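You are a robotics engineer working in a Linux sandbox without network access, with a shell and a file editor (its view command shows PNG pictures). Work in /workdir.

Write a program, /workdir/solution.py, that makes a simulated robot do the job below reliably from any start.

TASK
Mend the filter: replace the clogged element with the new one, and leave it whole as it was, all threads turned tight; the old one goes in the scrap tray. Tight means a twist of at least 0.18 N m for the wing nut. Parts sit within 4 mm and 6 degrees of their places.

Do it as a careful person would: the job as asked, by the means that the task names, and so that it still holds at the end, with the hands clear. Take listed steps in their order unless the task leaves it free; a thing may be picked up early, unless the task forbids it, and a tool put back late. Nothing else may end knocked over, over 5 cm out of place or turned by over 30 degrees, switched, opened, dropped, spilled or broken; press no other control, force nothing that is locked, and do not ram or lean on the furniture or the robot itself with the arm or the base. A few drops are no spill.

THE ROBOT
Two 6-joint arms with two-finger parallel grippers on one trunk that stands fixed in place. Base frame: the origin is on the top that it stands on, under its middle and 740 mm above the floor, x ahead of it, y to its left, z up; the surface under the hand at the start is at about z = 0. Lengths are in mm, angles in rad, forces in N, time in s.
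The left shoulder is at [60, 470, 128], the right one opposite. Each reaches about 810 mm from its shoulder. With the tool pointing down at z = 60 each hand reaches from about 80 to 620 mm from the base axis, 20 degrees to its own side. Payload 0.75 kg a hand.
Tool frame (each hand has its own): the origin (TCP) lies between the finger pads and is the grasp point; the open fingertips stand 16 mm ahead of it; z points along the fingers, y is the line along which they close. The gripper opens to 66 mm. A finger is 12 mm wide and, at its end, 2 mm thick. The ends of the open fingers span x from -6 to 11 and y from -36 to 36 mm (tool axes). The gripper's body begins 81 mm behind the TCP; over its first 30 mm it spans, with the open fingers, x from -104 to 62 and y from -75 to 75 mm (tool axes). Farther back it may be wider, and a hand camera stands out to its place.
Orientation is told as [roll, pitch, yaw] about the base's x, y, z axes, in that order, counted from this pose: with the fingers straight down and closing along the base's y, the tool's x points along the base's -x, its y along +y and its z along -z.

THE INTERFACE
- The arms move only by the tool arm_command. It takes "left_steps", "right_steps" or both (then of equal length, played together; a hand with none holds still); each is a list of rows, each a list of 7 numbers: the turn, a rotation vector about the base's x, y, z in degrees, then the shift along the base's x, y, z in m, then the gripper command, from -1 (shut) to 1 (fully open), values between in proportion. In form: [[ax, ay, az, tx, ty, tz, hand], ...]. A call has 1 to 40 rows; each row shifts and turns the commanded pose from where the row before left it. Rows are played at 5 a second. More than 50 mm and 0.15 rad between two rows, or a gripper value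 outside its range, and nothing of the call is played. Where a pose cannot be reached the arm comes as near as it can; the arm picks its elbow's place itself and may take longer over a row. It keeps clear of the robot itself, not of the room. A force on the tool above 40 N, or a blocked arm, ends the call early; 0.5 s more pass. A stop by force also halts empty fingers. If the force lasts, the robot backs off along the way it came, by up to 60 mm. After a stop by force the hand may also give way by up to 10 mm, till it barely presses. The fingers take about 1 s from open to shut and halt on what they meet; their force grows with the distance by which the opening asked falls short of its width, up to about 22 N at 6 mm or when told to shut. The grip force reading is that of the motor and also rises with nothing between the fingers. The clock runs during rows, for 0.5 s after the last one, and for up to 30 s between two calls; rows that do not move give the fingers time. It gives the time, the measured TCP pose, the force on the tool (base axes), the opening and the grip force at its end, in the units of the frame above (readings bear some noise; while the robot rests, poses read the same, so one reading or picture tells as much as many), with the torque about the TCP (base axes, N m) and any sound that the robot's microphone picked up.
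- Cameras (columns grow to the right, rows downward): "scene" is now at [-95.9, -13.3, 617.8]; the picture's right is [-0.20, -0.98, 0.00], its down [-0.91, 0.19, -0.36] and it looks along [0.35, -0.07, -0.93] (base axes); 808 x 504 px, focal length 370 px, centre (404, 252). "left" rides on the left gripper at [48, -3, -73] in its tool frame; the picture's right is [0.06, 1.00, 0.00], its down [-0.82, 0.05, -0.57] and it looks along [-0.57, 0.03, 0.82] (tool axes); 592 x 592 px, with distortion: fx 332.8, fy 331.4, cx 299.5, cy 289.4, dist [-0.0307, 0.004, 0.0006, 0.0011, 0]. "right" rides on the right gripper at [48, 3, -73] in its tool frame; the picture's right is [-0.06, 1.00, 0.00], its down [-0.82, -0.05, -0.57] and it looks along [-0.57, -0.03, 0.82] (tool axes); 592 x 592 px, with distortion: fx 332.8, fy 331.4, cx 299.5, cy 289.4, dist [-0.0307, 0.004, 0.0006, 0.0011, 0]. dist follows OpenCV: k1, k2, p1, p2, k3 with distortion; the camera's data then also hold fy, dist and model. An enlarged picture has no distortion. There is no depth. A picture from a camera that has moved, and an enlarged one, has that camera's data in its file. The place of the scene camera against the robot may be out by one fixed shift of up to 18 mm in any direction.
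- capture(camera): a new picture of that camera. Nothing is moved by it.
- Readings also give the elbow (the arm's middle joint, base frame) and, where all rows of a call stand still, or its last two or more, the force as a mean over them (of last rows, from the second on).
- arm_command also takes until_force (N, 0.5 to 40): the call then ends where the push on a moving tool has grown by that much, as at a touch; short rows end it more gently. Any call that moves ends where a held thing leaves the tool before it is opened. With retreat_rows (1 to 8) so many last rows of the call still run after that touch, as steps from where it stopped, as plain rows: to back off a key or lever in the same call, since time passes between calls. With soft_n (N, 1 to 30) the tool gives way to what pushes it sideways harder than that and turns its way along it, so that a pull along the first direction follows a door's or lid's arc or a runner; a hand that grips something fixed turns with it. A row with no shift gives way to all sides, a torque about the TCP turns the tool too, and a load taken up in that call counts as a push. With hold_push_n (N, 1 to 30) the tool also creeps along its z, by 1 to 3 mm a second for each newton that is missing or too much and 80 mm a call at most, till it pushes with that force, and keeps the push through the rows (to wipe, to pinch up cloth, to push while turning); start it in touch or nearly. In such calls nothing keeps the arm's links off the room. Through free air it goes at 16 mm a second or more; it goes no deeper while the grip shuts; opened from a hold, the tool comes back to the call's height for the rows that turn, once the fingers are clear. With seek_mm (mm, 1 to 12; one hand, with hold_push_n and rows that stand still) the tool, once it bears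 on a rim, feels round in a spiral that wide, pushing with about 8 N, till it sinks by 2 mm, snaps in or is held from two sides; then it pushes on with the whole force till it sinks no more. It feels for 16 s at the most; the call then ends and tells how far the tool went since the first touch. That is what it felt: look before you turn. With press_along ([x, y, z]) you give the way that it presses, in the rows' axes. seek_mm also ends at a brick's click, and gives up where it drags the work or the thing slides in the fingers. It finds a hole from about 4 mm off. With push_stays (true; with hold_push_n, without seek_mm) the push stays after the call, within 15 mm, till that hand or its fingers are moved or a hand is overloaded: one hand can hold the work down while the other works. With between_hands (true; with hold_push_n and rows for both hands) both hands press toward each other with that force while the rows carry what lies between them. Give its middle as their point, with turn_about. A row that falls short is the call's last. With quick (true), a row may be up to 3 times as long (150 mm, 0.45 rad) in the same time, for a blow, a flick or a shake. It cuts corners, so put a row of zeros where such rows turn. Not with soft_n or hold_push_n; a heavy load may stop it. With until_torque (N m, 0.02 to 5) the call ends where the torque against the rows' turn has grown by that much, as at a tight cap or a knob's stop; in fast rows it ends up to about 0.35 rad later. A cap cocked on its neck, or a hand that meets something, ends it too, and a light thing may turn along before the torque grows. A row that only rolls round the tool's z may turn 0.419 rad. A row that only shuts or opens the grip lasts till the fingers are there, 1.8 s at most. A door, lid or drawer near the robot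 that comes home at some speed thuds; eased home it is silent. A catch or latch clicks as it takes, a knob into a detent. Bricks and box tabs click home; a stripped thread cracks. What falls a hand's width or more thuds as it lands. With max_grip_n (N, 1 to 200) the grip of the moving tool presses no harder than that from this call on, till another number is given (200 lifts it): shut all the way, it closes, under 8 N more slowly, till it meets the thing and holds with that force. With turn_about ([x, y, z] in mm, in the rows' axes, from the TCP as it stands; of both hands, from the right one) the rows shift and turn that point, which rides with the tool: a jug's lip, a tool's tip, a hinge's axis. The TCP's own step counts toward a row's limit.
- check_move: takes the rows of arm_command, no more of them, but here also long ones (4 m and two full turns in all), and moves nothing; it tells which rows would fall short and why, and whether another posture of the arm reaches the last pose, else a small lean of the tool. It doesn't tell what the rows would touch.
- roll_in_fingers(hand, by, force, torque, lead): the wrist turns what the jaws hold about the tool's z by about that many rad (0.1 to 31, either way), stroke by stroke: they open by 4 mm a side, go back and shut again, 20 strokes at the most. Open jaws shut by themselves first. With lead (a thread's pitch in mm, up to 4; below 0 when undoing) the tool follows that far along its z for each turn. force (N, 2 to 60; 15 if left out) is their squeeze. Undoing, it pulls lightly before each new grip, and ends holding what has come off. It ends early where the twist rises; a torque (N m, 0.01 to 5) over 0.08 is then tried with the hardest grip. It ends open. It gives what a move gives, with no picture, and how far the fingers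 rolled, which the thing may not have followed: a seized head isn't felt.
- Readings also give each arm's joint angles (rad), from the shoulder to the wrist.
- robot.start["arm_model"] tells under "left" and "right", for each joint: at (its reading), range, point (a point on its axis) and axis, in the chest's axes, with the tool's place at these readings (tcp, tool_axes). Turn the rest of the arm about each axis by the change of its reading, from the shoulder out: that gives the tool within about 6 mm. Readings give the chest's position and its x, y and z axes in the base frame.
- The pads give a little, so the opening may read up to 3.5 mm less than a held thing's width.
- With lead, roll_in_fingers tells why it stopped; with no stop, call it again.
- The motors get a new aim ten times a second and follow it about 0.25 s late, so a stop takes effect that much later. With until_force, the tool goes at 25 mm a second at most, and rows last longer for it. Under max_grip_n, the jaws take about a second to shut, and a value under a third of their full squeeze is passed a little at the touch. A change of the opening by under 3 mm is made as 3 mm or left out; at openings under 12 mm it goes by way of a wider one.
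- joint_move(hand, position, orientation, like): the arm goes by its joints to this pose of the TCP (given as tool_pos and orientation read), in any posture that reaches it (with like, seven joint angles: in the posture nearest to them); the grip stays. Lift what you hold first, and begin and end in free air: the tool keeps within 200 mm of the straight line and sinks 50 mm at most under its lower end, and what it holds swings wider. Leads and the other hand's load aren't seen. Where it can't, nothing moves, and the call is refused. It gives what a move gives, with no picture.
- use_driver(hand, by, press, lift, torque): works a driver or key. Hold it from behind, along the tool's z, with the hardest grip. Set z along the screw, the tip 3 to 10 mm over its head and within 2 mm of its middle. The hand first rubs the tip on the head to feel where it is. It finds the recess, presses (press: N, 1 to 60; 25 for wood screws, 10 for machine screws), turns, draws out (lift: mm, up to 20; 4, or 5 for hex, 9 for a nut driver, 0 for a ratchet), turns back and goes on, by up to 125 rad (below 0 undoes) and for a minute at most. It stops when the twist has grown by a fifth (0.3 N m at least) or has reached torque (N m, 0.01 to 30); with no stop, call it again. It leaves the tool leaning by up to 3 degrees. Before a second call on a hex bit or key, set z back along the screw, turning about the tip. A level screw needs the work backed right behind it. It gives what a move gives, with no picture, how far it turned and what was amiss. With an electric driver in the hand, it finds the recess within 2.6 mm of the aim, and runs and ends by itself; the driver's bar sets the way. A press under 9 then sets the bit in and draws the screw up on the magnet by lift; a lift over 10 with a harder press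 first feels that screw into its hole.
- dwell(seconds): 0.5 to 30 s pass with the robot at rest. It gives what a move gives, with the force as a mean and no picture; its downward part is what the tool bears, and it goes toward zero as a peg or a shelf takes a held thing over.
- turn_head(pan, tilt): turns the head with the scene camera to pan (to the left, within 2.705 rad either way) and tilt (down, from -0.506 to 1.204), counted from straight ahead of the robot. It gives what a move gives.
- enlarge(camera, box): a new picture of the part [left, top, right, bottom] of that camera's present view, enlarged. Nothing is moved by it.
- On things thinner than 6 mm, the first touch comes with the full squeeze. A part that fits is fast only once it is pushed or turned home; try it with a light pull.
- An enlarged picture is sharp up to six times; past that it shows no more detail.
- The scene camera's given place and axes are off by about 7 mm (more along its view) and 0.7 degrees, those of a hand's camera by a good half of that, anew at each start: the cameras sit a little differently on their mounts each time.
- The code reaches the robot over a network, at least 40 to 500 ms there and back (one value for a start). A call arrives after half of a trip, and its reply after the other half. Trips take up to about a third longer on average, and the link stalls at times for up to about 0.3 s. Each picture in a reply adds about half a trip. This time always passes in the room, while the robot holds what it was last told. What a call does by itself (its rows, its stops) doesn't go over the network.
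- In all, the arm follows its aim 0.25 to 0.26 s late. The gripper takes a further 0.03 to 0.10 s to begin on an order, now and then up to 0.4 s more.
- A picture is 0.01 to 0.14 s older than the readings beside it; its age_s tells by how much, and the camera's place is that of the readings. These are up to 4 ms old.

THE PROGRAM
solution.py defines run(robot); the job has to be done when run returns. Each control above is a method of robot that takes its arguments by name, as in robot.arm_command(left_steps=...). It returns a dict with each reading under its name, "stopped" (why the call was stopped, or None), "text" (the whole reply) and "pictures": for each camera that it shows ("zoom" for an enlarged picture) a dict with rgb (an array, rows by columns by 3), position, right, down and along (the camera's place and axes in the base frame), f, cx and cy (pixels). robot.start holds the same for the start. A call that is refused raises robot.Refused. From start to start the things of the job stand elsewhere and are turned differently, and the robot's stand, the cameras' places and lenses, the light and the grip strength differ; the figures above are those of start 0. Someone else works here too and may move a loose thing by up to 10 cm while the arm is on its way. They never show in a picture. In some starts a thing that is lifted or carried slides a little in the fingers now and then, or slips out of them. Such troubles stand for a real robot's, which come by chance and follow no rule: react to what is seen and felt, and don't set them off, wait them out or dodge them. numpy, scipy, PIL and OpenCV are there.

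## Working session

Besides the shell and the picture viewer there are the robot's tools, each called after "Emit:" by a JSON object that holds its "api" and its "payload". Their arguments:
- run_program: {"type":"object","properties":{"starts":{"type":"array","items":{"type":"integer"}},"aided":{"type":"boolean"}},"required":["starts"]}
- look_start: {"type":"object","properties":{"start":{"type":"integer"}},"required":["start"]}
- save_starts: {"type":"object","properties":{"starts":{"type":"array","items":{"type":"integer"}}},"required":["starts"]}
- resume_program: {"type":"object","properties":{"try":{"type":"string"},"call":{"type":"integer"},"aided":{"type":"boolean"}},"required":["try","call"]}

Start 0 reads:
t: 0.0
left_tool_pos: [300.7, 469.1, 352.7]
left_orientation: [0.002, 0.017, 0.0]
left_contact_force: [-0.3, 0.0, 0.9]
left_moment: [0.01, -0.01, 0.03]
left_opening: 65.9
left_gripper_force: 0.1
left_joint angles: [0.005, -0.297, 0.0, 1.456, -0.002, 2.0, 0.002]
left_elbow: [29.2, 469.9, 432.0]
right_tool_pos: [281.5, -309.9, 358.4]
right_orientation: [-0.01, 0.014, 0.003]
right_contact_force: [0.7, 1.4, -0.1]
right_moment: [-0.03, -0.02, 0.01]
right_opening: 65.9
right_gripper_force: 0.1
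right_joint angles: [0.627, -0.185, 0.0, 1.33, 0.0, 2.014, 0.623]
right_elbow: [62.8, -467.9, 434.1]
chest position: [-0.2, -0.1, 128.0]
chest axes: [[1.0, 0.0, 0.0], [0.0, 1.0, 0.0], [0.0, 0.0, 1.0]]
head pan, tilt: [-0.206, 1.201]
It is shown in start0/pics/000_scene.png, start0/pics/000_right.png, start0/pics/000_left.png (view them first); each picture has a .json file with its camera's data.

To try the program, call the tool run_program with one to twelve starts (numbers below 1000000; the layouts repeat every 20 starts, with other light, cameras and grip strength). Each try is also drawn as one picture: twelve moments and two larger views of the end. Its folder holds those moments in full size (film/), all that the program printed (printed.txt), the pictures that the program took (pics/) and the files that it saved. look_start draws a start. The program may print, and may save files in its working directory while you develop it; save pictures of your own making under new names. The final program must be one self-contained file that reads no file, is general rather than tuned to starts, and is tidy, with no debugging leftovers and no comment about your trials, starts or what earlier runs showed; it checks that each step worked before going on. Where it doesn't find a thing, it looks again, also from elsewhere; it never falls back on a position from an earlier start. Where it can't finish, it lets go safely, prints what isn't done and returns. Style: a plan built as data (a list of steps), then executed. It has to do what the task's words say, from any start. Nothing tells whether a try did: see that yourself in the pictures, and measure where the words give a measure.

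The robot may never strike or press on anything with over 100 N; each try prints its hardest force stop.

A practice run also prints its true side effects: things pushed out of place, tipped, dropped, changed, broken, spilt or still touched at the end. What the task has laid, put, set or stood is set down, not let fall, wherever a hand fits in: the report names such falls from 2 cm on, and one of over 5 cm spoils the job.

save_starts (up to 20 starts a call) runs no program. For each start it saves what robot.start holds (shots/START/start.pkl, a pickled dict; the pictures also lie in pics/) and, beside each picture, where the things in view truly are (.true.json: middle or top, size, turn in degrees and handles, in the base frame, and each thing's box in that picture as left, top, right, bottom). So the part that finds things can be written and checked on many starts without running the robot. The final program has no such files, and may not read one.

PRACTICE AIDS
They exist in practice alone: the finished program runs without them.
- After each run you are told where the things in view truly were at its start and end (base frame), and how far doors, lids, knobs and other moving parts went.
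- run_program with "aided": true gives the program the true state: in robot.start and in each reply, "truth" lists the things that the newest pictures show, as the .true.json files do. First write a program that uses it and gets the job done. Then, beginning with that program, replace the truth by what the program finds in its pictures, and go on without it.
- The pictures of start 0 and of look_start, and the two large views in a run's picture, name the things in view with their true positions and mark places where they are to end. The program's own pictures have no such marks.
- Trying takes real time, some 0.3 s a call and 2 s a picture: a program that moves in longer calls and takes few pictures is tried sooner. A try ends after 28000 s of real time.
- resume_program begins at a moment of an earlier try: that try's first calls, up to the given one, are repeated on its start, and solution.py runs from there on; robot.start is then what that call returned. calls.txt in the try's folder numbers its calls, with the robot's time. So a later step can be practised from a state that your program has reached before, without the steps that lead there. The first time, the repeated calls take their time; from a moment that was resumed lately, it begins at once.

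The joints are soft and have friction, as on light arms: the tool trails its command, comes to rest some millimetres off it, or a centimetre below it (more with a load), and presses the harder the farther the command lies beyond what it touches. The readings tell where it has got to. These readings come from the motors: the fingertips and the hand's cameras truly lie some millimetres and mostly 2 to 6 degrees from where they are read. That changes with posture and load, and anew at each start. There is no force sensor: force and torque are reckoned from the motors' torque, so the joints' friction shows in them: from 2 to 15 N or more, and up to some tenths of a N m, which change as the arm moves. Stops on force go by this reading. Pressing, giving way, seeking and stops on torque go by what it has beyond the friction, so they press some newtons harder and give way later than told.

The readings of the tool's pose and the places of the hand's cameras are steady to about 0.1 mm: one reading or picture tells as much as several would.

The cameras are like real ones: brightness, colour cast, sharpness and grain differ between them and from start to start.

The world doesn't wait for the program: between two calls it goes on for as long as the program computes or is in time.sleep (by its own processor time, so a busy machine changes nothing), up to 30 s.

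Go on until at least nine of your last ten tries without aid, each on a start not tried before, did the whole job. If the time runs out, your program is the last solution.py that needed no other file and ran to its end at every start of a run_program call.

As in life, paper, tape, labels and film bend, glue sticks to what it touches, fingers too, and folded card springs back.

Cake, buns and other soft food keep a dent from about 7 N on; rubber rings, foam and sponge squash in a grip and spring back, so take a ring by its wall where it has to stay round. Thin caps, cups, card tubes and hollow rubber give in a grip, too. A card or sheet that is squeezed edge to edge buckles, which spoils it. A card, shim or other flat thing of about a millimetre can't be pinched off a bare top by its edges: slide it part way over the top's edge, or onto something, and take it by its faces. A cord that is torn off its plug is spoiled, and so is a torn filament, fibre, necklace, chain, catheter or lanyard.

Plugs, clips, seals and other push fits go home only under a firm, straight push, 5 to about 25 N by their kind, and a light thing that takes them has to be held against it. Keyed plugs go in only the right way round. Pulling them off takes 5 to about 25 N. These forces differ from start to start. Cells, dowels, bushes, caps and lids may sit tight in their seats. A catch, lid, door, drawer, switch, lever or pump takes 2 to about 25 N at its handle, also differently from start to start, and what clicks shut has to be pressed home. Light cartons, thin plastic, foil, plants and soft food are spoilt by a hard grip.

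```bash
cd /workdir && ls -laR . | head -50 && cat start0/pics/*.json
```

```text
.:
total 16
drwxr-xr-x  4 agent agent 4096 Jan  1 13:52 .
drwxr-xr-x 22 root  root  4096 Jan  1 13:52 ..
drwxr-xr-x  2 agent agent 4096 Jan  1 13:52 pics
drwxr-xr-x  3 agent agent 4096 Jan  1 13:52 start0

./pics:
total 8
drwxr-xr-x 2 agent agent 4096 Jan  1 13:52 .
drwxr-xr-x 4 agent agent 4096 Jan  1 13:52 ..

./start0:
total 12
drwxr-xr-x 3 agent agent 4096 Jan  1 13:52 .
drwxr-xr-x 4 agent agent 4096 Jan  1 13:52 ..
drwxr-xr-x 2 agent agent 4096 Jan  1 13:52 pics

./start0/pics:
total 1456
drwxr-xr-x 2 agent agent   4096 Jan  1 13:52 .
drwxr-xr-x 3 agent agent   4096 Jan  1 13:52 ..
-rw-r--r-- 1 agent agent    272 Jan  1  1970 000_left.json
-rw-r--r-- 1 agent agent 359884 Jan  1  1970 000_left.png
-rw-r--r-- 1 agent agent    274 Jan  1  1970 000_right.json
-rw-r--r-- 1 agent agent 453259 Jan  1  1970 000_right.png
-rw-r--r-- 1 agent agent    194 Jan  1  1970 000_scene.json
-rw-r--r-- 1 agent agent 652750 Jan  1  1970 000_scene.png
{"position": [254.6, 467.0, 425.8], "right": [-0.0591, 0.9983, 0.0025], "down": [0.8266, 0.0475, 0.5608], "along": [0.5597, 0.0353, -0.8279], "f": 332.8, "cx": 299.5, "cy": 289.4, "fy": 331.4, "dist": [-0.0307, 0.004, 0.0006, 0.0011, 0], "model": "radial", "age_s": 0.035}{"position": [234.6, -306.3, 432.9], "right": [0.0563, 0.9984, -0.0109], "down": [0.8248, -0.0403, 0.564], "along": [0.5626, -0.0407, -0.8257], "f": 332.8, "cx": 299.5, "cy": 289.4, "fy": 331.4, "dist": [-0.0307, 0.004, 0.0006, 0.0011, 0], "model": "radial", "age_s": 0.047}{"position": [-95.9, -13.3, 617.8], "right": [-0.2042, -0.9789, 0.0], "down": [-0.9124, 0.1903, -0.3624], "along": [0.3547, -0.074, -0.932], "f": 370.1, "cx": 404.0, "cy": 252.0, "age_s": 0.037}
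```

View /workdir/start0/pics/000_scene.png

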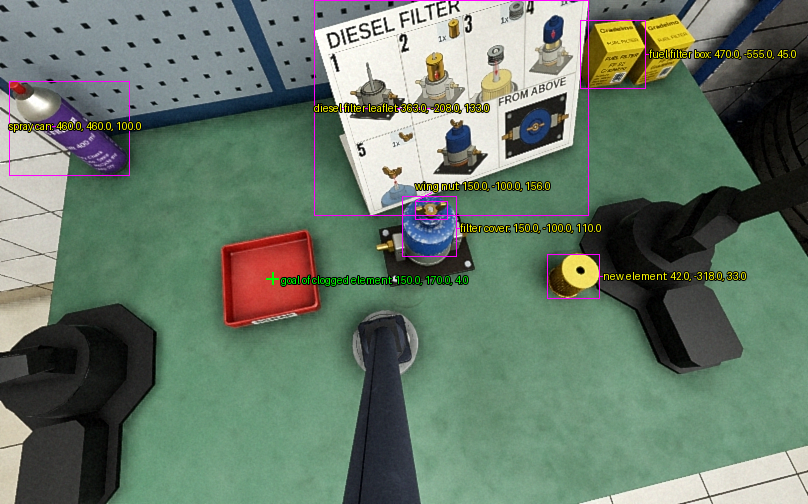

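View /workdir/start0/pics/000_right.png

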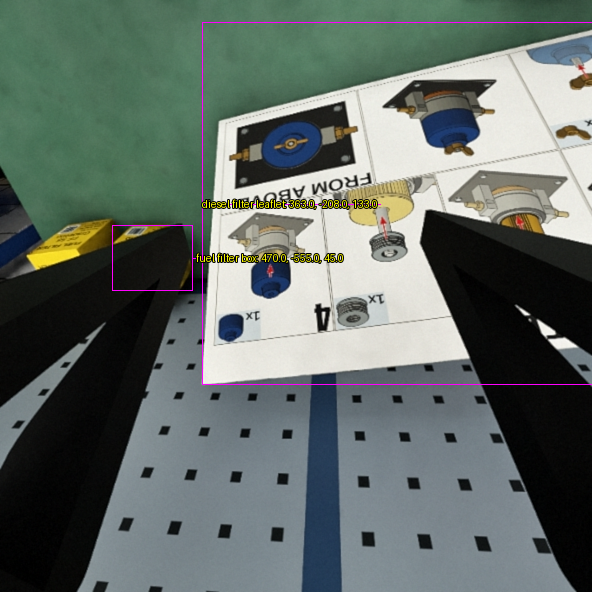

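View /workdir/start0/pics/000_left.png

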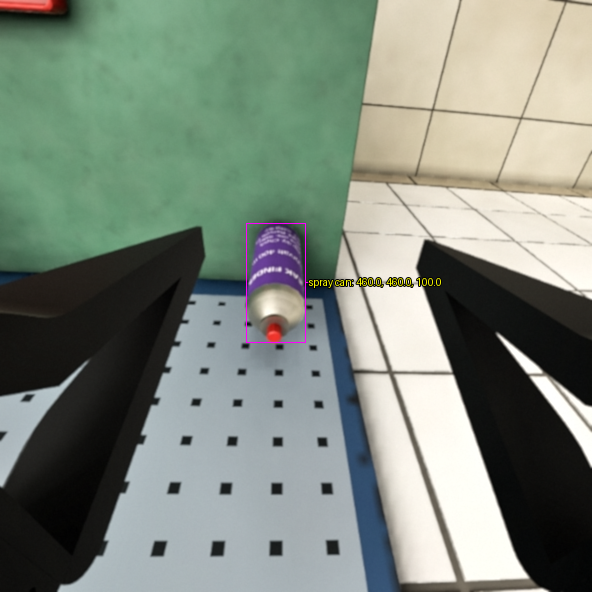

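Emit:
{"api": "save_starts", "payload": {"starts": [0,1,2,3,4,5,6,7,8,9,10,11,12,13,14,15,16,17,18,19]}}

```text
shots/0: start.pkl, pics/000_scene.true.json, pics/000_right.true.json, pics/000_left.true.json
shots/1: start.pkl, pics/000_scene.true.json, pics/000_right.true.json, pics/000_left.true.json
shots/2: start.pkl, pics/000_scene.true.json, pics/000_right.true.json, pics/000_left.true.json
shots/3: start.pkl, pics/000_scene.true.json, pics/000_right.true.json, pics/000_left.true.json
shots/4: start.pkl, pics/000_scene.true.json, pics/000_right.true.json, pics/000_left.true.json
shots/5: start.pkl, pics/000_scene.true.json, pics/000_right.true.json, pics/000_left.true.json
shots/6: start.pkl, pics/000_scene.true.json, pics/000_right.true.json, pics/000_left.true.json
shots/7: start.pkl, pics/000_scene.true.json, pics/000_right.true.json, pics/000_left.true.json
shots/8: start.pkl, pics/000_scene.true.json, pics/000_right.true.json, pics/000_left.true.json
shots/9: start.pkl, pics/000_scene.true.json, pics/000_right.true.json, pics/000_left.true.json
shots/10: start.pkl, pics/000_scene.true.json, pics/000_right.true.json, pics/000_left.true.json
shots/11: start.pkl, pics/000_scene.true.json, pics/000_right.true.json, pics/000_left.true.json
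shots/12: start.pkl, pics/000_scene.true.json, pics/000_right.true.json, pics/000_left.true.json
shots/13: start.pkl, pics/000_scene.true.json, pics/000_right.true.json, pics/000_left.true.json
shots/14: start.pkl, pics/000_scene.true.json, pics/000_right.true.json, pics/000_left.true.json
shots/15: start.pkl, pics/000_scene.true.json, pics/000_right.true.json, pics/000_left.true.json
shots/16: start.pkl, pics/000_scene.true.json, pics/000_right.true.json, pics/000_left.true.json
shots/17: start.pkl, pics/000_scene.true.json, pics/000_right.true.json, pics/000_left.true.json
shots/18: start.pkl, pics/000_scene.true.json, pics/000_right.true.json, pics/000_left.true.json
shots/19: start.pkl, pics/000_scene.true.json, pics/000_right.true.json, pics/000_left.true.json
```

```bash
cd /workdir && ls; ls shots shots/0 shots/0/pics; cat shots/0/pics/*.true.json; nproc; free -g; python3 -c "import cv2, scipy, numpy; print(cv2.__version__, scipy.__version__, numpy.__version__)"; python3 --version; pip list 2>/dev/null
```

```text
pics
shots
start0
shots:
0
1
10
11
12
13
14
15
16
17
18
19
2
3
4
5
6
7
8
9

shots/0:
pics
start.pkl

shots/0/pics:
000_left.json
000_left.png
000_left.true.json
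000_right.json
000_right.png
000_right.true.json
000_scene.json
000_scene.png
000_scene.true.json
{"time_s": 0.0, "things": [{"name": "new element", "centre": [42.0, -318.0, 33.0], "size": [55.0, 55.0, 66.0], "yaw": 135.0, "tilt": 0, "foot_top_z": [0.0, 66.0]}, {"name": "filter cover", "centre": [150.0, -100.0, 110.0], "size": [78.0, 78.0, 68.0], "yaw": -90.0, "tilt": 0, "foot_top_z": [76.0, 144.0]}, {"name": "wing nut", "centre": [150.0, -100.0, 156.0], "size": [45.0, 18.0, 24.0], "yaw": -90.0, "tilt": 0, "foot_top_z": [144.0, 168.0]}, {"name": "scrap tray", "top": [150.0, 170.0, 4.0], "size": [134.0, 124.0], "yaw": -90.0}, {"name": "diesel filter leaflet", "centre": [363.0, -208.0, 133.0], "size": [420.0, 193.0, 265.0], "yaw": -81.0, "tilt": 0, "foot_top_z": [0.0, 265.0]}, {"name": "spray can", "centre": [460.0, 460.0, 100.0], "size": [60.0, 60.0, 200.0], "yaw": -90.0, "tilt": 0, "foot_top_z": [0.0, 200.0], "box": [246, 223, 305, 342]}, {"name": "fuel filter box", "centre": [470.0, -555.0, 45.0], "size": [75.0, 75.0, 90.0], "yaw": -93.0, "tilt": 0, "foot_top_z": [0.0, 90.0]}]}{"time_s": 0.0, "things": [{"name": "new element", "centre": [42.0, -318.0, 33.0], "size": [55.0, 55.0, 66.0], "yaw": 135.0, "tilt": 0, "foot_top_z": [0.0, 66.0]}, {"name": "filter cover", "centre": [150.0, -100.0, 110.0], "size": [78.0, 78.0, 68.0], "yaw": -90.0, "tilt": 0, "foot_top_z": [76.0, 144.0]}, {"name": "wing nut", "centre": [150.0, -100.0, 156.0], "size": [45.0, 18.0, 24.0], "yaw": -90.0, "tilt": 0, "foot_top_z": [144.0, 168.0]}, {"name": "scrap tray", "top": [150.0, 170.0, 4.0], "size": [134.0, 124.0], "yaw": -90.0}, {"name": "diesel filter leaflet", "centre": [363.0, -208.0, 133.0], "size": [420.0, 193.0, 265.0], "yaw": -81.0, "tilt": 0, "foot_top_z": [0.0, 265.0], "box": [202, 22, 613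, 384]}, {"name": "spray can", "centre": [460.0, 460.0, 100.0], "size": [60.0, 60.0, 200.0], "yaw": -90.0, "tilt": 0, "foot_top_z": [0.0, 200.0]}, {"name": "fuel filter box", "centre": [470.0, -555.0, 45.0], "size": [75.0, 75.0, 90.0], "yaw": -93.0, "tilt": 0, "foot_top_z": [0.0, 90.0], "box": [112, 225, 192, 290]}]}{"time_s": 0.0, "things": [{"name": "new element", "centre": [42.0, -318.0, 33.0], "size": [55.0, 55.0, 66.0], "yaw": 135.0, "tilt": 0, "foot_top_z": [0.0, 66.0], "box": [547, 254, 599, 298]}, {"name": "filter cover", "centre": [150.0, -100.0, 110.0], "size": [78.0, 78.0, 68.0], "yaw": -90.0, "tilt": 0, "foot_top_z": [76.0, 144.0], "box": [402, 196, 456, 256]}, {"name": "wing nut", "centre": [150.0, -100.0, 156.0], "size": [45.0, 18.0, 24.0], "yaw": -90.0, "tilt": 0, "foot_top_z": [144.0, 168.0], "box": [415, 201, 447, 219]}, {"name": "scrap tray", "top": [150.0, 170.0, 4.0], "size": [134.0, 124.0], "yaw": -90.0}, {"name": "diesel filter leaflet", "centre": [363.0, -208.0, 133.0], "size": [420.0, 193.0, 265.0], "yaw": -81.0, "tilt": 0, "foot_top_z": [0.0, 265.0], "box": [314, 0, 588, 215]}, {"name": "spray can", "centre": [460.0, 460.0, 100.0], "size": [60.0, 60.0, 200.0], "yaw": -90.0, "tilt": 0, "foot_top_z": [0.0, 200.0], "box": [9, 81, 129, 175]}, {"name": "fuel filter box", "centre": [470.0, -555.0, 45.0], "size": [75.0, 75.0, 90.0], "yaw": -93.0, "tilt": 0, "foot_top_z": [0.0, 90.0], "box": [580, 20, 645, 88]}]}2
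               total        used        free      shared  buff/cache   available
Mem:               3           0           3           0           0           3
Swap:              0           0           0
4.12.0 1.16.1 2.3.5
Python 3.13.15
```

```bash
cd /workdir && cat > /tmp/m.py <<'E'
import json,pickle,numpy as np
from PIL import Image
for s in range(20):
    t=json.load(open(f'shots/{s}/pics/000_scene.true.json'))
    d=pickle.load(open(f'shots/{s}/start.pkl','rb'))
    print(s, d['left_tool_pos'],d['right_tool_pos'],d['head pan, tilt'])
    for x in t['things']:
        print('    ',x['name'],x.get('centre',x.get('top')),x['size'],x['yaw'],x.get('foot_top_z'))
d=pickle.load(open(f'shots/0/start.pkl','rb'))
for k,v in d.items():
    if k!='pictures': print(k,v)
for k in range(4):
    im=Image.new('RGB',(808*2,504*3))
    for i in range(6):
        s=k*6+i
        if s<20: im.paste(Image.open(f'shots/{s}/pics/000_scene.png'),((i%2)*808,(i//2)*504))
    im.save(f'/tmp/m{k}.png')
E
python3 /tmp/m.py
```

```text
0 [300.7, 469.1, 352.7] [281.5, -309.9, 358.4] [-0.206, 1.201]
     new element [42.0, -318.0, 33.0] [55.0, 55.0, 66.0] 135.0 [0.0, 66.0]
     filter cover [150.0, -100.0, 110.0] [78.0, 78.0, 68.0] -90.0 [76.0, 144.0]
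     wing nut [150.0, -100.0, 156.0] [45.0, 18.0, 24.0] -90.0 [144.0, 168.0]
     scrap tray [150.0, 170.0, 4.0] [134.0, 124.0] -90.0 None
     diesel filter leaflet [363.0, -208.0, 133.0] [420.0, 193.0, 265.0] -81.0 [0.0, 265.0]
     spray can [460.0, 460.0, 100.0] [60.0, 60.0, 200.0] -90.0 [0.0, 200.0]
     fuel filter box [470.0, -555.0, 45.0] [75.0, 75.0, 90.0] -93.0 [0.0, 90.0]
1 [275.8, 222.8, 316.7] [278.7, -73.7, 315.1] [0.093, 1.155]
     new element [141.0, -156.0, 33.0] [55.0, 55.0, 66.0] 17.0 [0.0, 66.0]
     filter cover [150.0, 0.0, 110.0] [78.0, 78.0, 68.0] -90.0 [76.0, 144.0]
     wing nut [150.0, 0.0, 156.0] [45.0, 18.0, 24.0] -90.0 [144.0, 168.0]
     scrap tray [150.0, 270.0, 4.0] [134.0, 124.0] -90.0 None
     diesel filter leaflet [385.0, -85.0, 133.0] [420.0, 193.0, 265.0] -89.0 [0.0, 265.0]
     scrap tray [150.0, 270.0, 15.0] [150.0, 140.0, 30.0] -90.0 [0.0, 30.0]
     spray can [460.0, 560.0, 100.0] [60.0, 60.0, 200.0] -90.0 [0.0, 200.0]
2 [287.1, 305.6, 362.1] [300.2, -470.2, 324.0] [0.236, 1.068]
     new element [194.0, -181.0, 33.0] [55.0, 55.0, 66.0] -36.0 [0.0, 66.0]
     filter cover [250.0, 100.0, 110.0] [78.0, 78.0, 68.0] -90.0 [76.0, 144.0]
     wing nut [250.0, 100.0, 156.0] [45.0, 18.0, 24.0] -90.0 [144.0, 168.0]
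     scrap tray [250.0, 370.0, 4.0] [134.0, 124.0] -90.0 None
     scrap tray [250.0, 370.0, 15.0] [150.0, 140.0, 30.0] -90.0 [0.0, 30.0]
     fuel filter box [560.0, -450.0, 45.0] [75.0, 75.0, 90.0] -85.0 [0.0, 90.0]
     fuel filter box [570.0, -355.0, 45.0] [75.0, 75.0, 90.0] -93.0 [0.0, 90.0]
     diesel filter leaflet [452.0, 42.0, 133.0] [420.0, 193.0, 265.0] -80.0 [0.0, 265.0]
3 [303.3, 183.2, 316.2] [268.7, -104.7, 315.4] [0.15, 1.164]
     new element [151.0, -200.0, 33.0] [55.0, 55.0, 66.0] -95.0 [0.0, 66.0]
     filter cover [150.0, 0.0, 110.0] [78.0, 78.0, 68.0] -90.0 [76.0, 144.0]
     wing nut [150.0, 0.0, 156.0] [45.0, 18.0, 24.0] -90.0 [144.0, 168.0]
     scrap tray [150.0, 270.0, 4.0] [134.0, 124.0] -90.0 None
     diesel filter leaflet [374.0, 65.0, 133.0] [420.0, 193.0, 265.0] -80.0 [0.0, 265.0]
     scrap tray [150.0, 270.0, 15.0] [150.0, 140.0, 30.0] -90.0 [0.0, 30.0]
4 [284.1, 211.8, 316.1] [300.2, -469.4, 324.2] [0.517, 1.084]
     new element [105.0, -48.0, 33.0] [55.0, 55.0, 66.0] 96.0 [0.0, 66.0]
     filter cover [250.0, 0.0, 110.0] [78.0, 78.0, 68.0] -90.0 [76.0, 144.0]
     wing nut [250.0, 0.0, 156.0] [45.0, 18.0, 24.0] -90.0 [144.0, 168.0]
     scrap tray [250.0, 270.0, 4.0] [134.0, 124.0] -90.0 None
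     scrap tray [250.0, 270.0, 15.0] [150.0, 140.0, 30.0] -90.0 [0.0, 30.0]
     fuel filter box [570.0, -455.0, 45.0] [75.0, 75.0, 90.0] -93.0 [0.0, 90.0]
     fuel filter box [560.0, -550.0, 45.0] [75.0, 75.0, 90.0] -85.0 [0.0, 90.0]
     diesel filter leaflet [468.0, -83.0, 133.0] [420.0, 193.0, 265.0] -102.0 [0.0, 265.0]
5 [283.8, 212.8, 316.2] [279.6, -70.1, 314.9] [0.229, 1.101]
     new element [166.0, -89.0, 33.0] [55.0, 55.0, 66.0] -88.0 [0.0, 66.0]
     filter cover [250.0, 0.0, 110.0] [78.0, 78.0, 68.0] -90.0 [76.0, 144.0]
     wing nut [250.0, 0.0, 156.0] [45.0, 18.0, 24.0] -90.0 [144.0, 168.0]
     scrap tray [250.0, 270.0, 4.0] [134.0, 124.0] -90.0 None
     diesel filter leaflet [415.0, -36.0, 133.0] [420.0, 193.0, 265.0] -88.0 [0.0, 265.0]
     scrap tray [250.0, 270.0, 15.0] [150.0, 140.0, 30.0] -90.0 [0.0, 30.0]
6 [307.9, 283.7, 316.8] [300.2, -470.0, 324.0] [-0.093, 1.114]
     new element [357.0, -138.0, 33.0] [55.0, 55.0, 66.0] 122.0 [0.0, 66.0]
     filter cover [250.0, 50.0, 110.0] [78.0, 78.0, 68.0] -90.0 [76.0, 144.0]
     wing nut [250.0, 50.0, 156.0] [45.0, 18.0, 24.0] -90.0 [144.0, 168.0]
     scrap tray [250.0, 320.0, 4.0] [134.0, 124.0] -90.0 None
     scrap tray [250.0, 320.0, 15.0] [150.0, 140.0, 30.0] -90.0 [0.0, 30.0]
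     diesel filter leaflet [514.0, 73.0, 133.0] [420.0, 193.0, 265.0] -89.0 [0.0, 265.0]
     fuel filter box [560.0, -500.0, 45.0] [75.0, 75.0, 90.0] -85.0 [0.0, 90.0]
     fuel filter box [570.0, -405.0, 45.0] [75.0, 75.0, 90.0] -93.0 [0.0, 90.0]
7 [253.8, 140.7, 315.9] [263.2, -118.9, 315.6] [-0.049, 1.141]
     new element [81.0, -256.0, 33.0] [55.0, 55.0, 66.0] 36.0 [0.0, 66.0]
     filter cover [200.0, 0.0, 110.0] [78.0, 78.0, 68.0] -90.0 [76.0, 144.0]
     wing nut [200.0, 0.0, 156.0] [45.0, 18.0, 24.0] -90.0 [144.0, 168.0]
     scrap tray [200.0, 270.0, 4.0] [134.0, 124.0] -90.0 None
     diesel filter leaflet [390.0, -93.0, 133.0] [420.0, 193.0, 265.0] -79.0 [0.0, 265.0]
     scrap tray [200.0, 270.0, 15.0] [150.0, 140.0, 30.0] -90.0 [0.0, 30.0]
8 [323.9, 337.6, 316.7] [300.3, -470.9, 324.1] [0.363, 1.016]
     new element [324.0, -44.0, 33.0] [55.0, 55.0, 66.0] 72.0 [0.0, 66.0]
     filter cover [300.0, 100.0, 110.0] [78.0, 78.0, 68.0] -90.0 [76.0, 144.0]
     wing nut [300.0, 100.0, 156.0] [45.0, 18.0, 24.0] -90.0 [144.0, 168.0]
     scrap tray [300.0, 370.0, 4.0] [134.0, 124.0] -90.0 None
     scrap tray [300.0, 370.0, 15.0] [150.0, 140.0, 30.0] -90.0 [0.0, 30.0]
     fuel filter box [610.0, -450.0, 45.0] [75.0, 75.0, 90.0] -85.0 [0.0, 90.0]
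     fuel filter box [620.0, -355.0, 45.0] [75.0, 75.0, 90.0] -93.0 [0.0, 90.0]
     diesel filter leaflet [536.0, 14.0, 133.0] [420.0, 193.0, 265.0] -98.0 [0.0, 265.0]
9 [306.0, 178.5, 315.7] [300.0, -469.9, 323.9] [0.351, 1.044]
     new element [343.0, -67.0, 33.0] [55.0, 55.0, 66.0] 56.0 [0.0, 66.0]
     filter cover [250.0, 0.0, 110.0] [78.0, 78.0, 68.0] -90.0 [76.0, 144.0]
     wing nut [250.0, 0.0, 156.0] [45.0, 18.0, 24.0] -90.0 [144.0, 168.0]
     scrap tray [250.0, 270.0, 4.0] [134.0, 124.0] -90.0 None
     scrap tray [250.0, 270.0, 15.0] [150.0, 140.0, 30.0] -90.0 [0.0, 30.0]
     diesel filter leaflet [500.0, -21.0, 133.0] [420.0, 193.0, 265.0] -89.0 [0.0, 265.0]
     fuel filter box [570.0, -455.0, 45.0] [75.0, 75.0, 90.0] -93.0 [0.0, 90.0]
     fuel filter box [560.0, -550.0, 45.0] [75.0, 75.0, 90.0] -85.0 [0.0, 90.0]
10 [276.3, 86.1, 315.1] [257.6, -131.5, 315.8] [-0.154, 1.077]
     new element [274.0, -215.0, 33.0] [55.0, 55.0, 66.0] 24.0 [0.0, 66.0]
     filter cover [250.0, -50.0, 110.0] [78.0, 78.0, 68.0] -90.0 [76.0, 144.0]
     wing nut [250.0, -50.0, 156.0] [45.0, 18.0, 24.0] -90.0 [144.0, 168.0]
     scrap tray [250.0, 220.0, 4.0] [134.0, 124.0] -90.0 None
     diesel filter leaflet [464.0, 16.0, 133.0] [420.0, 193.0, 265.0] -86.0 [0.0, 265.0]
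     scrap tray [250.0, 220.0, 15.0] [150.0, 140.0, 30.0] -90.0 [0.0, 30.0]
11 [305.8, 178.8, 315.8] [270.9, -99.2, 315.4] [-0.298, 1.189]
     new element [105.0, -238.0, 33.0] [55.0, 55.0, 66.0] 90.0 [0.0, 66.0]
     filter cover [200.0, 0.0, 110.0] [78.0, 78.0, 68.0] -90.0 [76.0, 144.0]
     wing nut [200.0, 0.0, 156.0] [45.0, 18.0, 24.0] -90.0 [144.0, 168.0]
     scrap tray [200.0, 270.0, 4.0] [134.0, 124.0] -90.0 None
     diesel filter leaflet [454.0, -115.0, 133.0] [420.0, 193.0, 265.0] -92.0 [0.0, 265.0]
     scrap tray [200.0, 270.0, 15.0] [150.0, 140.0, 30.0] -90.0 [0.0, 30.0]
12 [288.6, 205.5, 316.3] [300.2, -470.2, 323.9] [-0.093, 1.201]
     new element [46.0, -91.0, 33.0] [55.0, 55.0, 66.0] -7.0 [0.0, 66.0]
     filter cover [200.0, 0.0, 110.0] [78.0, 78.0, 68.0] -90.0 [76.0, 144.0]
     wing nut [200.0, 0.0, 156.0] [45.0, 18.0, 24.0] -90.0 [144.0, 168.0]
     scrap tray [200.0, 270.0, 4.0] [134.0, 124.0] -90.0 None
     scrap tray [200.0, 270.0, 15.0] [150.0, 140.0, 30.0] -90.0 [0.0, 30.0]
     fuel filter box [520.0, -455.0, 45.0] [75.0, 75.0, 90.0] -93.0 [0.0, 90.0]
     fuel filter box [510.0, -550.0, 45.0] [75.0, 75.0, 90.0] -85.0 [0.0, 90.0]
     diesel filter leaflet [429.0, -109.0, 133.0] [420.0, 193.0, 265.0] -81.0 [0.0, 265.0]
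13 [299.9, 469.8, 323.9] [255.1, -135.3, 315.3] [0.241, 1.154]
     new element [160.0, -169.0, 33.0] [55.0, 55.0, 66.0] -84.0 [0.0, 66.0]
     filter cover [300.0, -100.0, 110.0] [78.0, 78.0, 68.0] -90.0 [76.0, 144.0]
     wing nut [300.0, -100.0, 156.0] [45.0, 18.0, 24.0] -90.0 [144.0, 168.0]
     scrap tray [300.0, 170.0, 4.0] [134.0, 124.0] -90.0 None
     diesel filter leaflet [524.0, -84.0, 133.0] [420.0, 193.0, 265.0] -101.0 [0.0, 265.0]
     spray can [610.0, 460.0, 100.0] [60.0, 60.0, 200.0] -90.0 [0.0, 200.0]
     scrap tray [300.0, 170.0, 15.0] [150.0, 140.0, 30.0] -90.0 [0.0, 30.0]
14 [270.8, 103.0, 315.3] [307.0, -174.8, 315.7] [0.22, 0.904]
     new element [266.0, -226.0, 33.0] [55.0, 55.0, 66.0] 0.0 [0.0, 66.0]
     filter cover [350.0, -50.0, 110.0] [78.0, 78.0, 68.0] -90.0 [76.0, 144.0]
     wing nut [350.0, -50.0, 156.0] [45.0, 18.0, 24.0] -90.0 [144.0, 168.0]
     scrap tray [350.0, 220.0, 4.0] [134.0, 124.0] -90.0 None
     scrap tray [350.0, 220.0, 15.0] [150.0, 140.0, 30.0] -90.0 [0.0, 30.0]
     diesel filter leaflet [593.0, 45.0, 133.0] [420.0, 193.0, 265.0] -87.0 [0.0, 265.0]
15 [261.7, 124.3, 315.9] [261.9, -122.2, 315.5] [0.017, 0.979]
     new element [268.0, -185.0, 33.0] [55.0, 55.0, 66.0] 78.0 [0.0, 66.0]
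     filter cover [300.0, -50.0, 110.0] [78.0, 78.0, 68.0] -90.0 [76.0, 144.0]
     wing nut [300.0, -50.0, 156.0] [45.0, 18.0, 24.0] -90.0 [144.0, 168.0]
     scrap tray [300.0, 220.0, 4.0] [134.0, 124.0] -90.0 None
     scrap tray [300.0, 220.0, 15.0] [150.0, 140.0, 30.0] -90.0 [0.0, 30.0]
     diesel filter leaflet [513.0, -111.0, 133.0] [420.0, 193.0, 265.0] -84.0 [0.0, 265.0]
16 [266.9, 112.5, 315.4] [310.6, -169.1, 315.6] [0.037, 1.028]
     new element [190.0, -188.0, 33.0] [55.0, 55.0, 66.0] -71.0 [0.0, 66.0]
     filter cover [350.0, -50.0, 110.0] [78.0, 78.0, 68.0] -90.0 [76.0, 144.0]
     wing nut [350.0, -50.0, 156.0] [45.0, 18.0, 24.0] -90.0 [144.0, 168.0]
     scrap tray [350.0, 220.0, 4.0] [134.0, 124.0] -90.0 None
     scrap tray [350.0, 220.0, 15.0] [150.0, 140.0, 30.0] -90.0 [0.0, 30.0]
     diesel filter leaflet [563.0, -16.0, 133.0] [420.0, 193.0, 265.0] -89.0 [0.0, 265.0]
17 [304.0, 181.6, 315.7] [277.9, -78.3, 315.1] [0.344, 1.201]
     new element [122.0, -128.0, 33.0] [55.0, 55.0, 66.0] -46.0 [0.0, 66.0]
     filter cover [200.0, 0.0, 110.0] [78.0, 78.0, 68.0] -90.0 [76.0, 144.0]
     wing nut [200.0, 0.0, 156.0] [45.0, 18.0, 24.0] -90.0 [144.0, 168.0]
     scrap tray [200.0, 270.0, 4.0] [134.0, 124.0] -90.0 None
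     diesel filter leaflet [416.0, -118.0, 133.0] [420.0, 193.0, 265.0] -90.0 [0.0, 265.0]
     scrap tray [200.0, 270.0, 15.0] [150.0, 140.0, 30.0] -90.0 [0.0, 30.0]
18 [274.3, 94.4, 315.2] [300.9, -185.4, 316.0] [-0.147, 0.906]
     new element [271.0, -183.0, 33.0] [55.0, 55.0, 66.0] 34.0 [0.0, 66.0]
     filter cover [250.0, -50.0, 110.0] [78.0, 78.0, 68.0] -90.0 [76.0, 144.0]
     wing nut [250.0, -50.0, 156.0] [45.0, 18.0, 24.0] -90.0 [144.0, 168.0]
     scrap tray [250.0, 220.0, 4.0] [134.0, 124.0] -90.0 None
     diesel filter leaflet [479.0, -20.0, 133.0] [420.0, 193.0, 265.0] -91.0 [0.0, 265.0]
     scrap tray [250.0, 220.0, 15.0] [150.0, 140.0, 30.0] -90.0 [0.0, 30.0]
19 [268.8, 107.2, 315.5] [256.9, -131.8, 316.2] [-0.098, 1.115]
     new element [154.0, -323.0, 33.0] [55.0, 55.0, 66.0] -74.0 [0.0, 66.0]
     filter cover [200.0, 0.0, 110.0] [78.0, 78.0, 68.0] -90.0 [76.0, 144.0]
     wing nut [200.0, 0.0, 156.0] [45.0, 18.0, 24.0] -90.0 [144.0, 168.0]
     scrap tray [200.0, 270.0, 4.0] [134.0, 124.0] -90.0 None
     diesel filter leaflet [455.0, -123.0, 133.0] [420.0, 193.0, 265.0] -90.0 [0.0, 265.0]
     scrap tray [200.0, 270.0, 15.0] [150.0, 140.0, 30.0] -90.0 [0.0, 30.0]
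stopped None
text t: 0.0
left_tool_pos: [300.7, 469.1, 352.7]
left_orientation: [0.002, 0.017, 0.0]
left_contact_force: [-0.3, 0.0, 0.9]
left_moment: [0.01, -0.01, 0.03]
left_opening: 65.9
left_gripper_force: 0.1
left_joint angles: [0.005, -0.297, 0.0, 1.456, -0.002, 2.0, 0.002]
left_elbow: [29.2, 469.9, 432.0]
right_tool_pos: [281.5, -309.9, 358.4]
right_orientation: [-0.01, 0.014, 0.003]
right_contact_force: [0.7, 1.4, -0.1]
right_moment: [-0.03, -0.02, 0.01]
right_opening: 65.9
right_gripper_force: 0.1
right_joint angles: [0.627, -0.185, 0.0, 1.33, 0.0, 2.014, 0.623]
right_elbow: [62.8, -467.9, 434.1]
chest position: [-0.2, -0.1, 128.0]
chest axes: [[1.0, 0.0, 0.0], [0.0, 1.0, 0.0], [0.0, 0.0, 1.0]]
head pan, tilt: [-0.206, 1.201]
t 0.0
left_tool_pos [300.7, 469.1, 352.7]
left_orientation [0.002, 0.017, 0.0]
left_contact_force [-0.3, 0.0, 0.9]
left_moment [0.01, -0.01, 0.03]
left_opening 65.9
left_gripper_force 0.1
left_joint angles [0.005, -0.297, 0.0, 1.456, -0.002, 2.0, 0.002]
left_elbow [29.2, 469.9, 432.0]
right_tool_pos [281.5, -309.9, 358.4]
right_orientation [-0.01, 0.014, 0.003]
right_contact_force [0.7, 1.4, -0.1]
right_moment [-0.03, -0.02, 0.01]
right_opening 65.9
right_gripper_force 0.1
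right_joint angles [0.627, -0.185, 0.0, 1.33, 0.0, 2.014, 0.623]
right_elbow [62.8, -467.9, 434.1]
chest position [-0.2, -0.1, 128.0]
chest axes [[1.0, 0.0, 0.0], [0.0, 1.0, 0.0], [0.0, 0.0, 1.0]]
head pan, tilt [-0.206, 1.201]
arm_model {'left': {'at': [0.00471, -0.29671, 0.00017, 1.45613, -0.00175, 2.00067, 0.00244], 'range': [[-3.05433, 3.05433], [-1.81514, 1.22173], [0.0, 0.0], [0.03491, 3.10669], [-3.05433, 3.05433], [-1.8326, 2.19911], [-3.05433, 3.05433]], 'point': [[60.0, 470.0, -48.0], [60.0, 470.0, 0.0], [60.0, 470.0, 0.0], [29.2, 470.1, 304.3], [212.5, 469.3, 384.3], [304.2, 468.8, 424.3], [302.3, 469.0, 319.6]], 'axis': [[0.0, 0.0, -1.0], [0.0047, 1.0, 0.0], [0.0, 0.0, 0.0], [0.0047, 1.0, 0.0], [-0.9165, 0.0043, -0.3999], [0.004, 1.0, 0.0016], [0.0184, -0.0017, 0.9998]], 'slides': [False, False, False, False, False, False, False], 'tcp': [300.6, 469.2, 224.6], 'tool_axes': [[-0.9998, 0.0007, 0.0177], [0.0008, 1.0, 0.0017], [-0.0177, 0.0017, -0.9998]]}, 'right': {'at': [0.6264, -0.18483, 0.0, 1.32942, 0.0007, 2.01463, 0.62238], 'range': [[-3.05433, 3.05433], [-1.81514, 1.22173], [0.0, 0.0], [0.03491, 3.10669], [-3.05433, 3.05433], [-1.8326, 2.19911], [-3.05433, 3.05433]], 'point': [[60.0, -470.0, -48.0], [60.0, -470.0, 0.0], [60.0, -470.0, 0.0], [62.8, -468.0, 305.9], [210.3, -361.2, 388.5], [284.1, -307.8, 429.9], [282.5, -308.9, 325.1]], 'axis': [[0.0, 0.0, 1.0], [-0.5862, 0.8101, 0.0], [0.0, 0.0, 0.0], [-0.5862, 0.8101, 0.0], [0.7377, 0.5338, 0.4134], [-0.5865, 0.81, 0.0006], [-0.0147, -0.0099, -0.9998]], 'slides': [False, False, False, False, False, False, False], 'tcp': [281.2, -309.8, 230.2], 'tool_axes': [[-0.9999, -0.0034, 0.014], [-0.0036, 0.9999, -0.0099], [-0.014, -0.0099, -0.9999]]}}
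```

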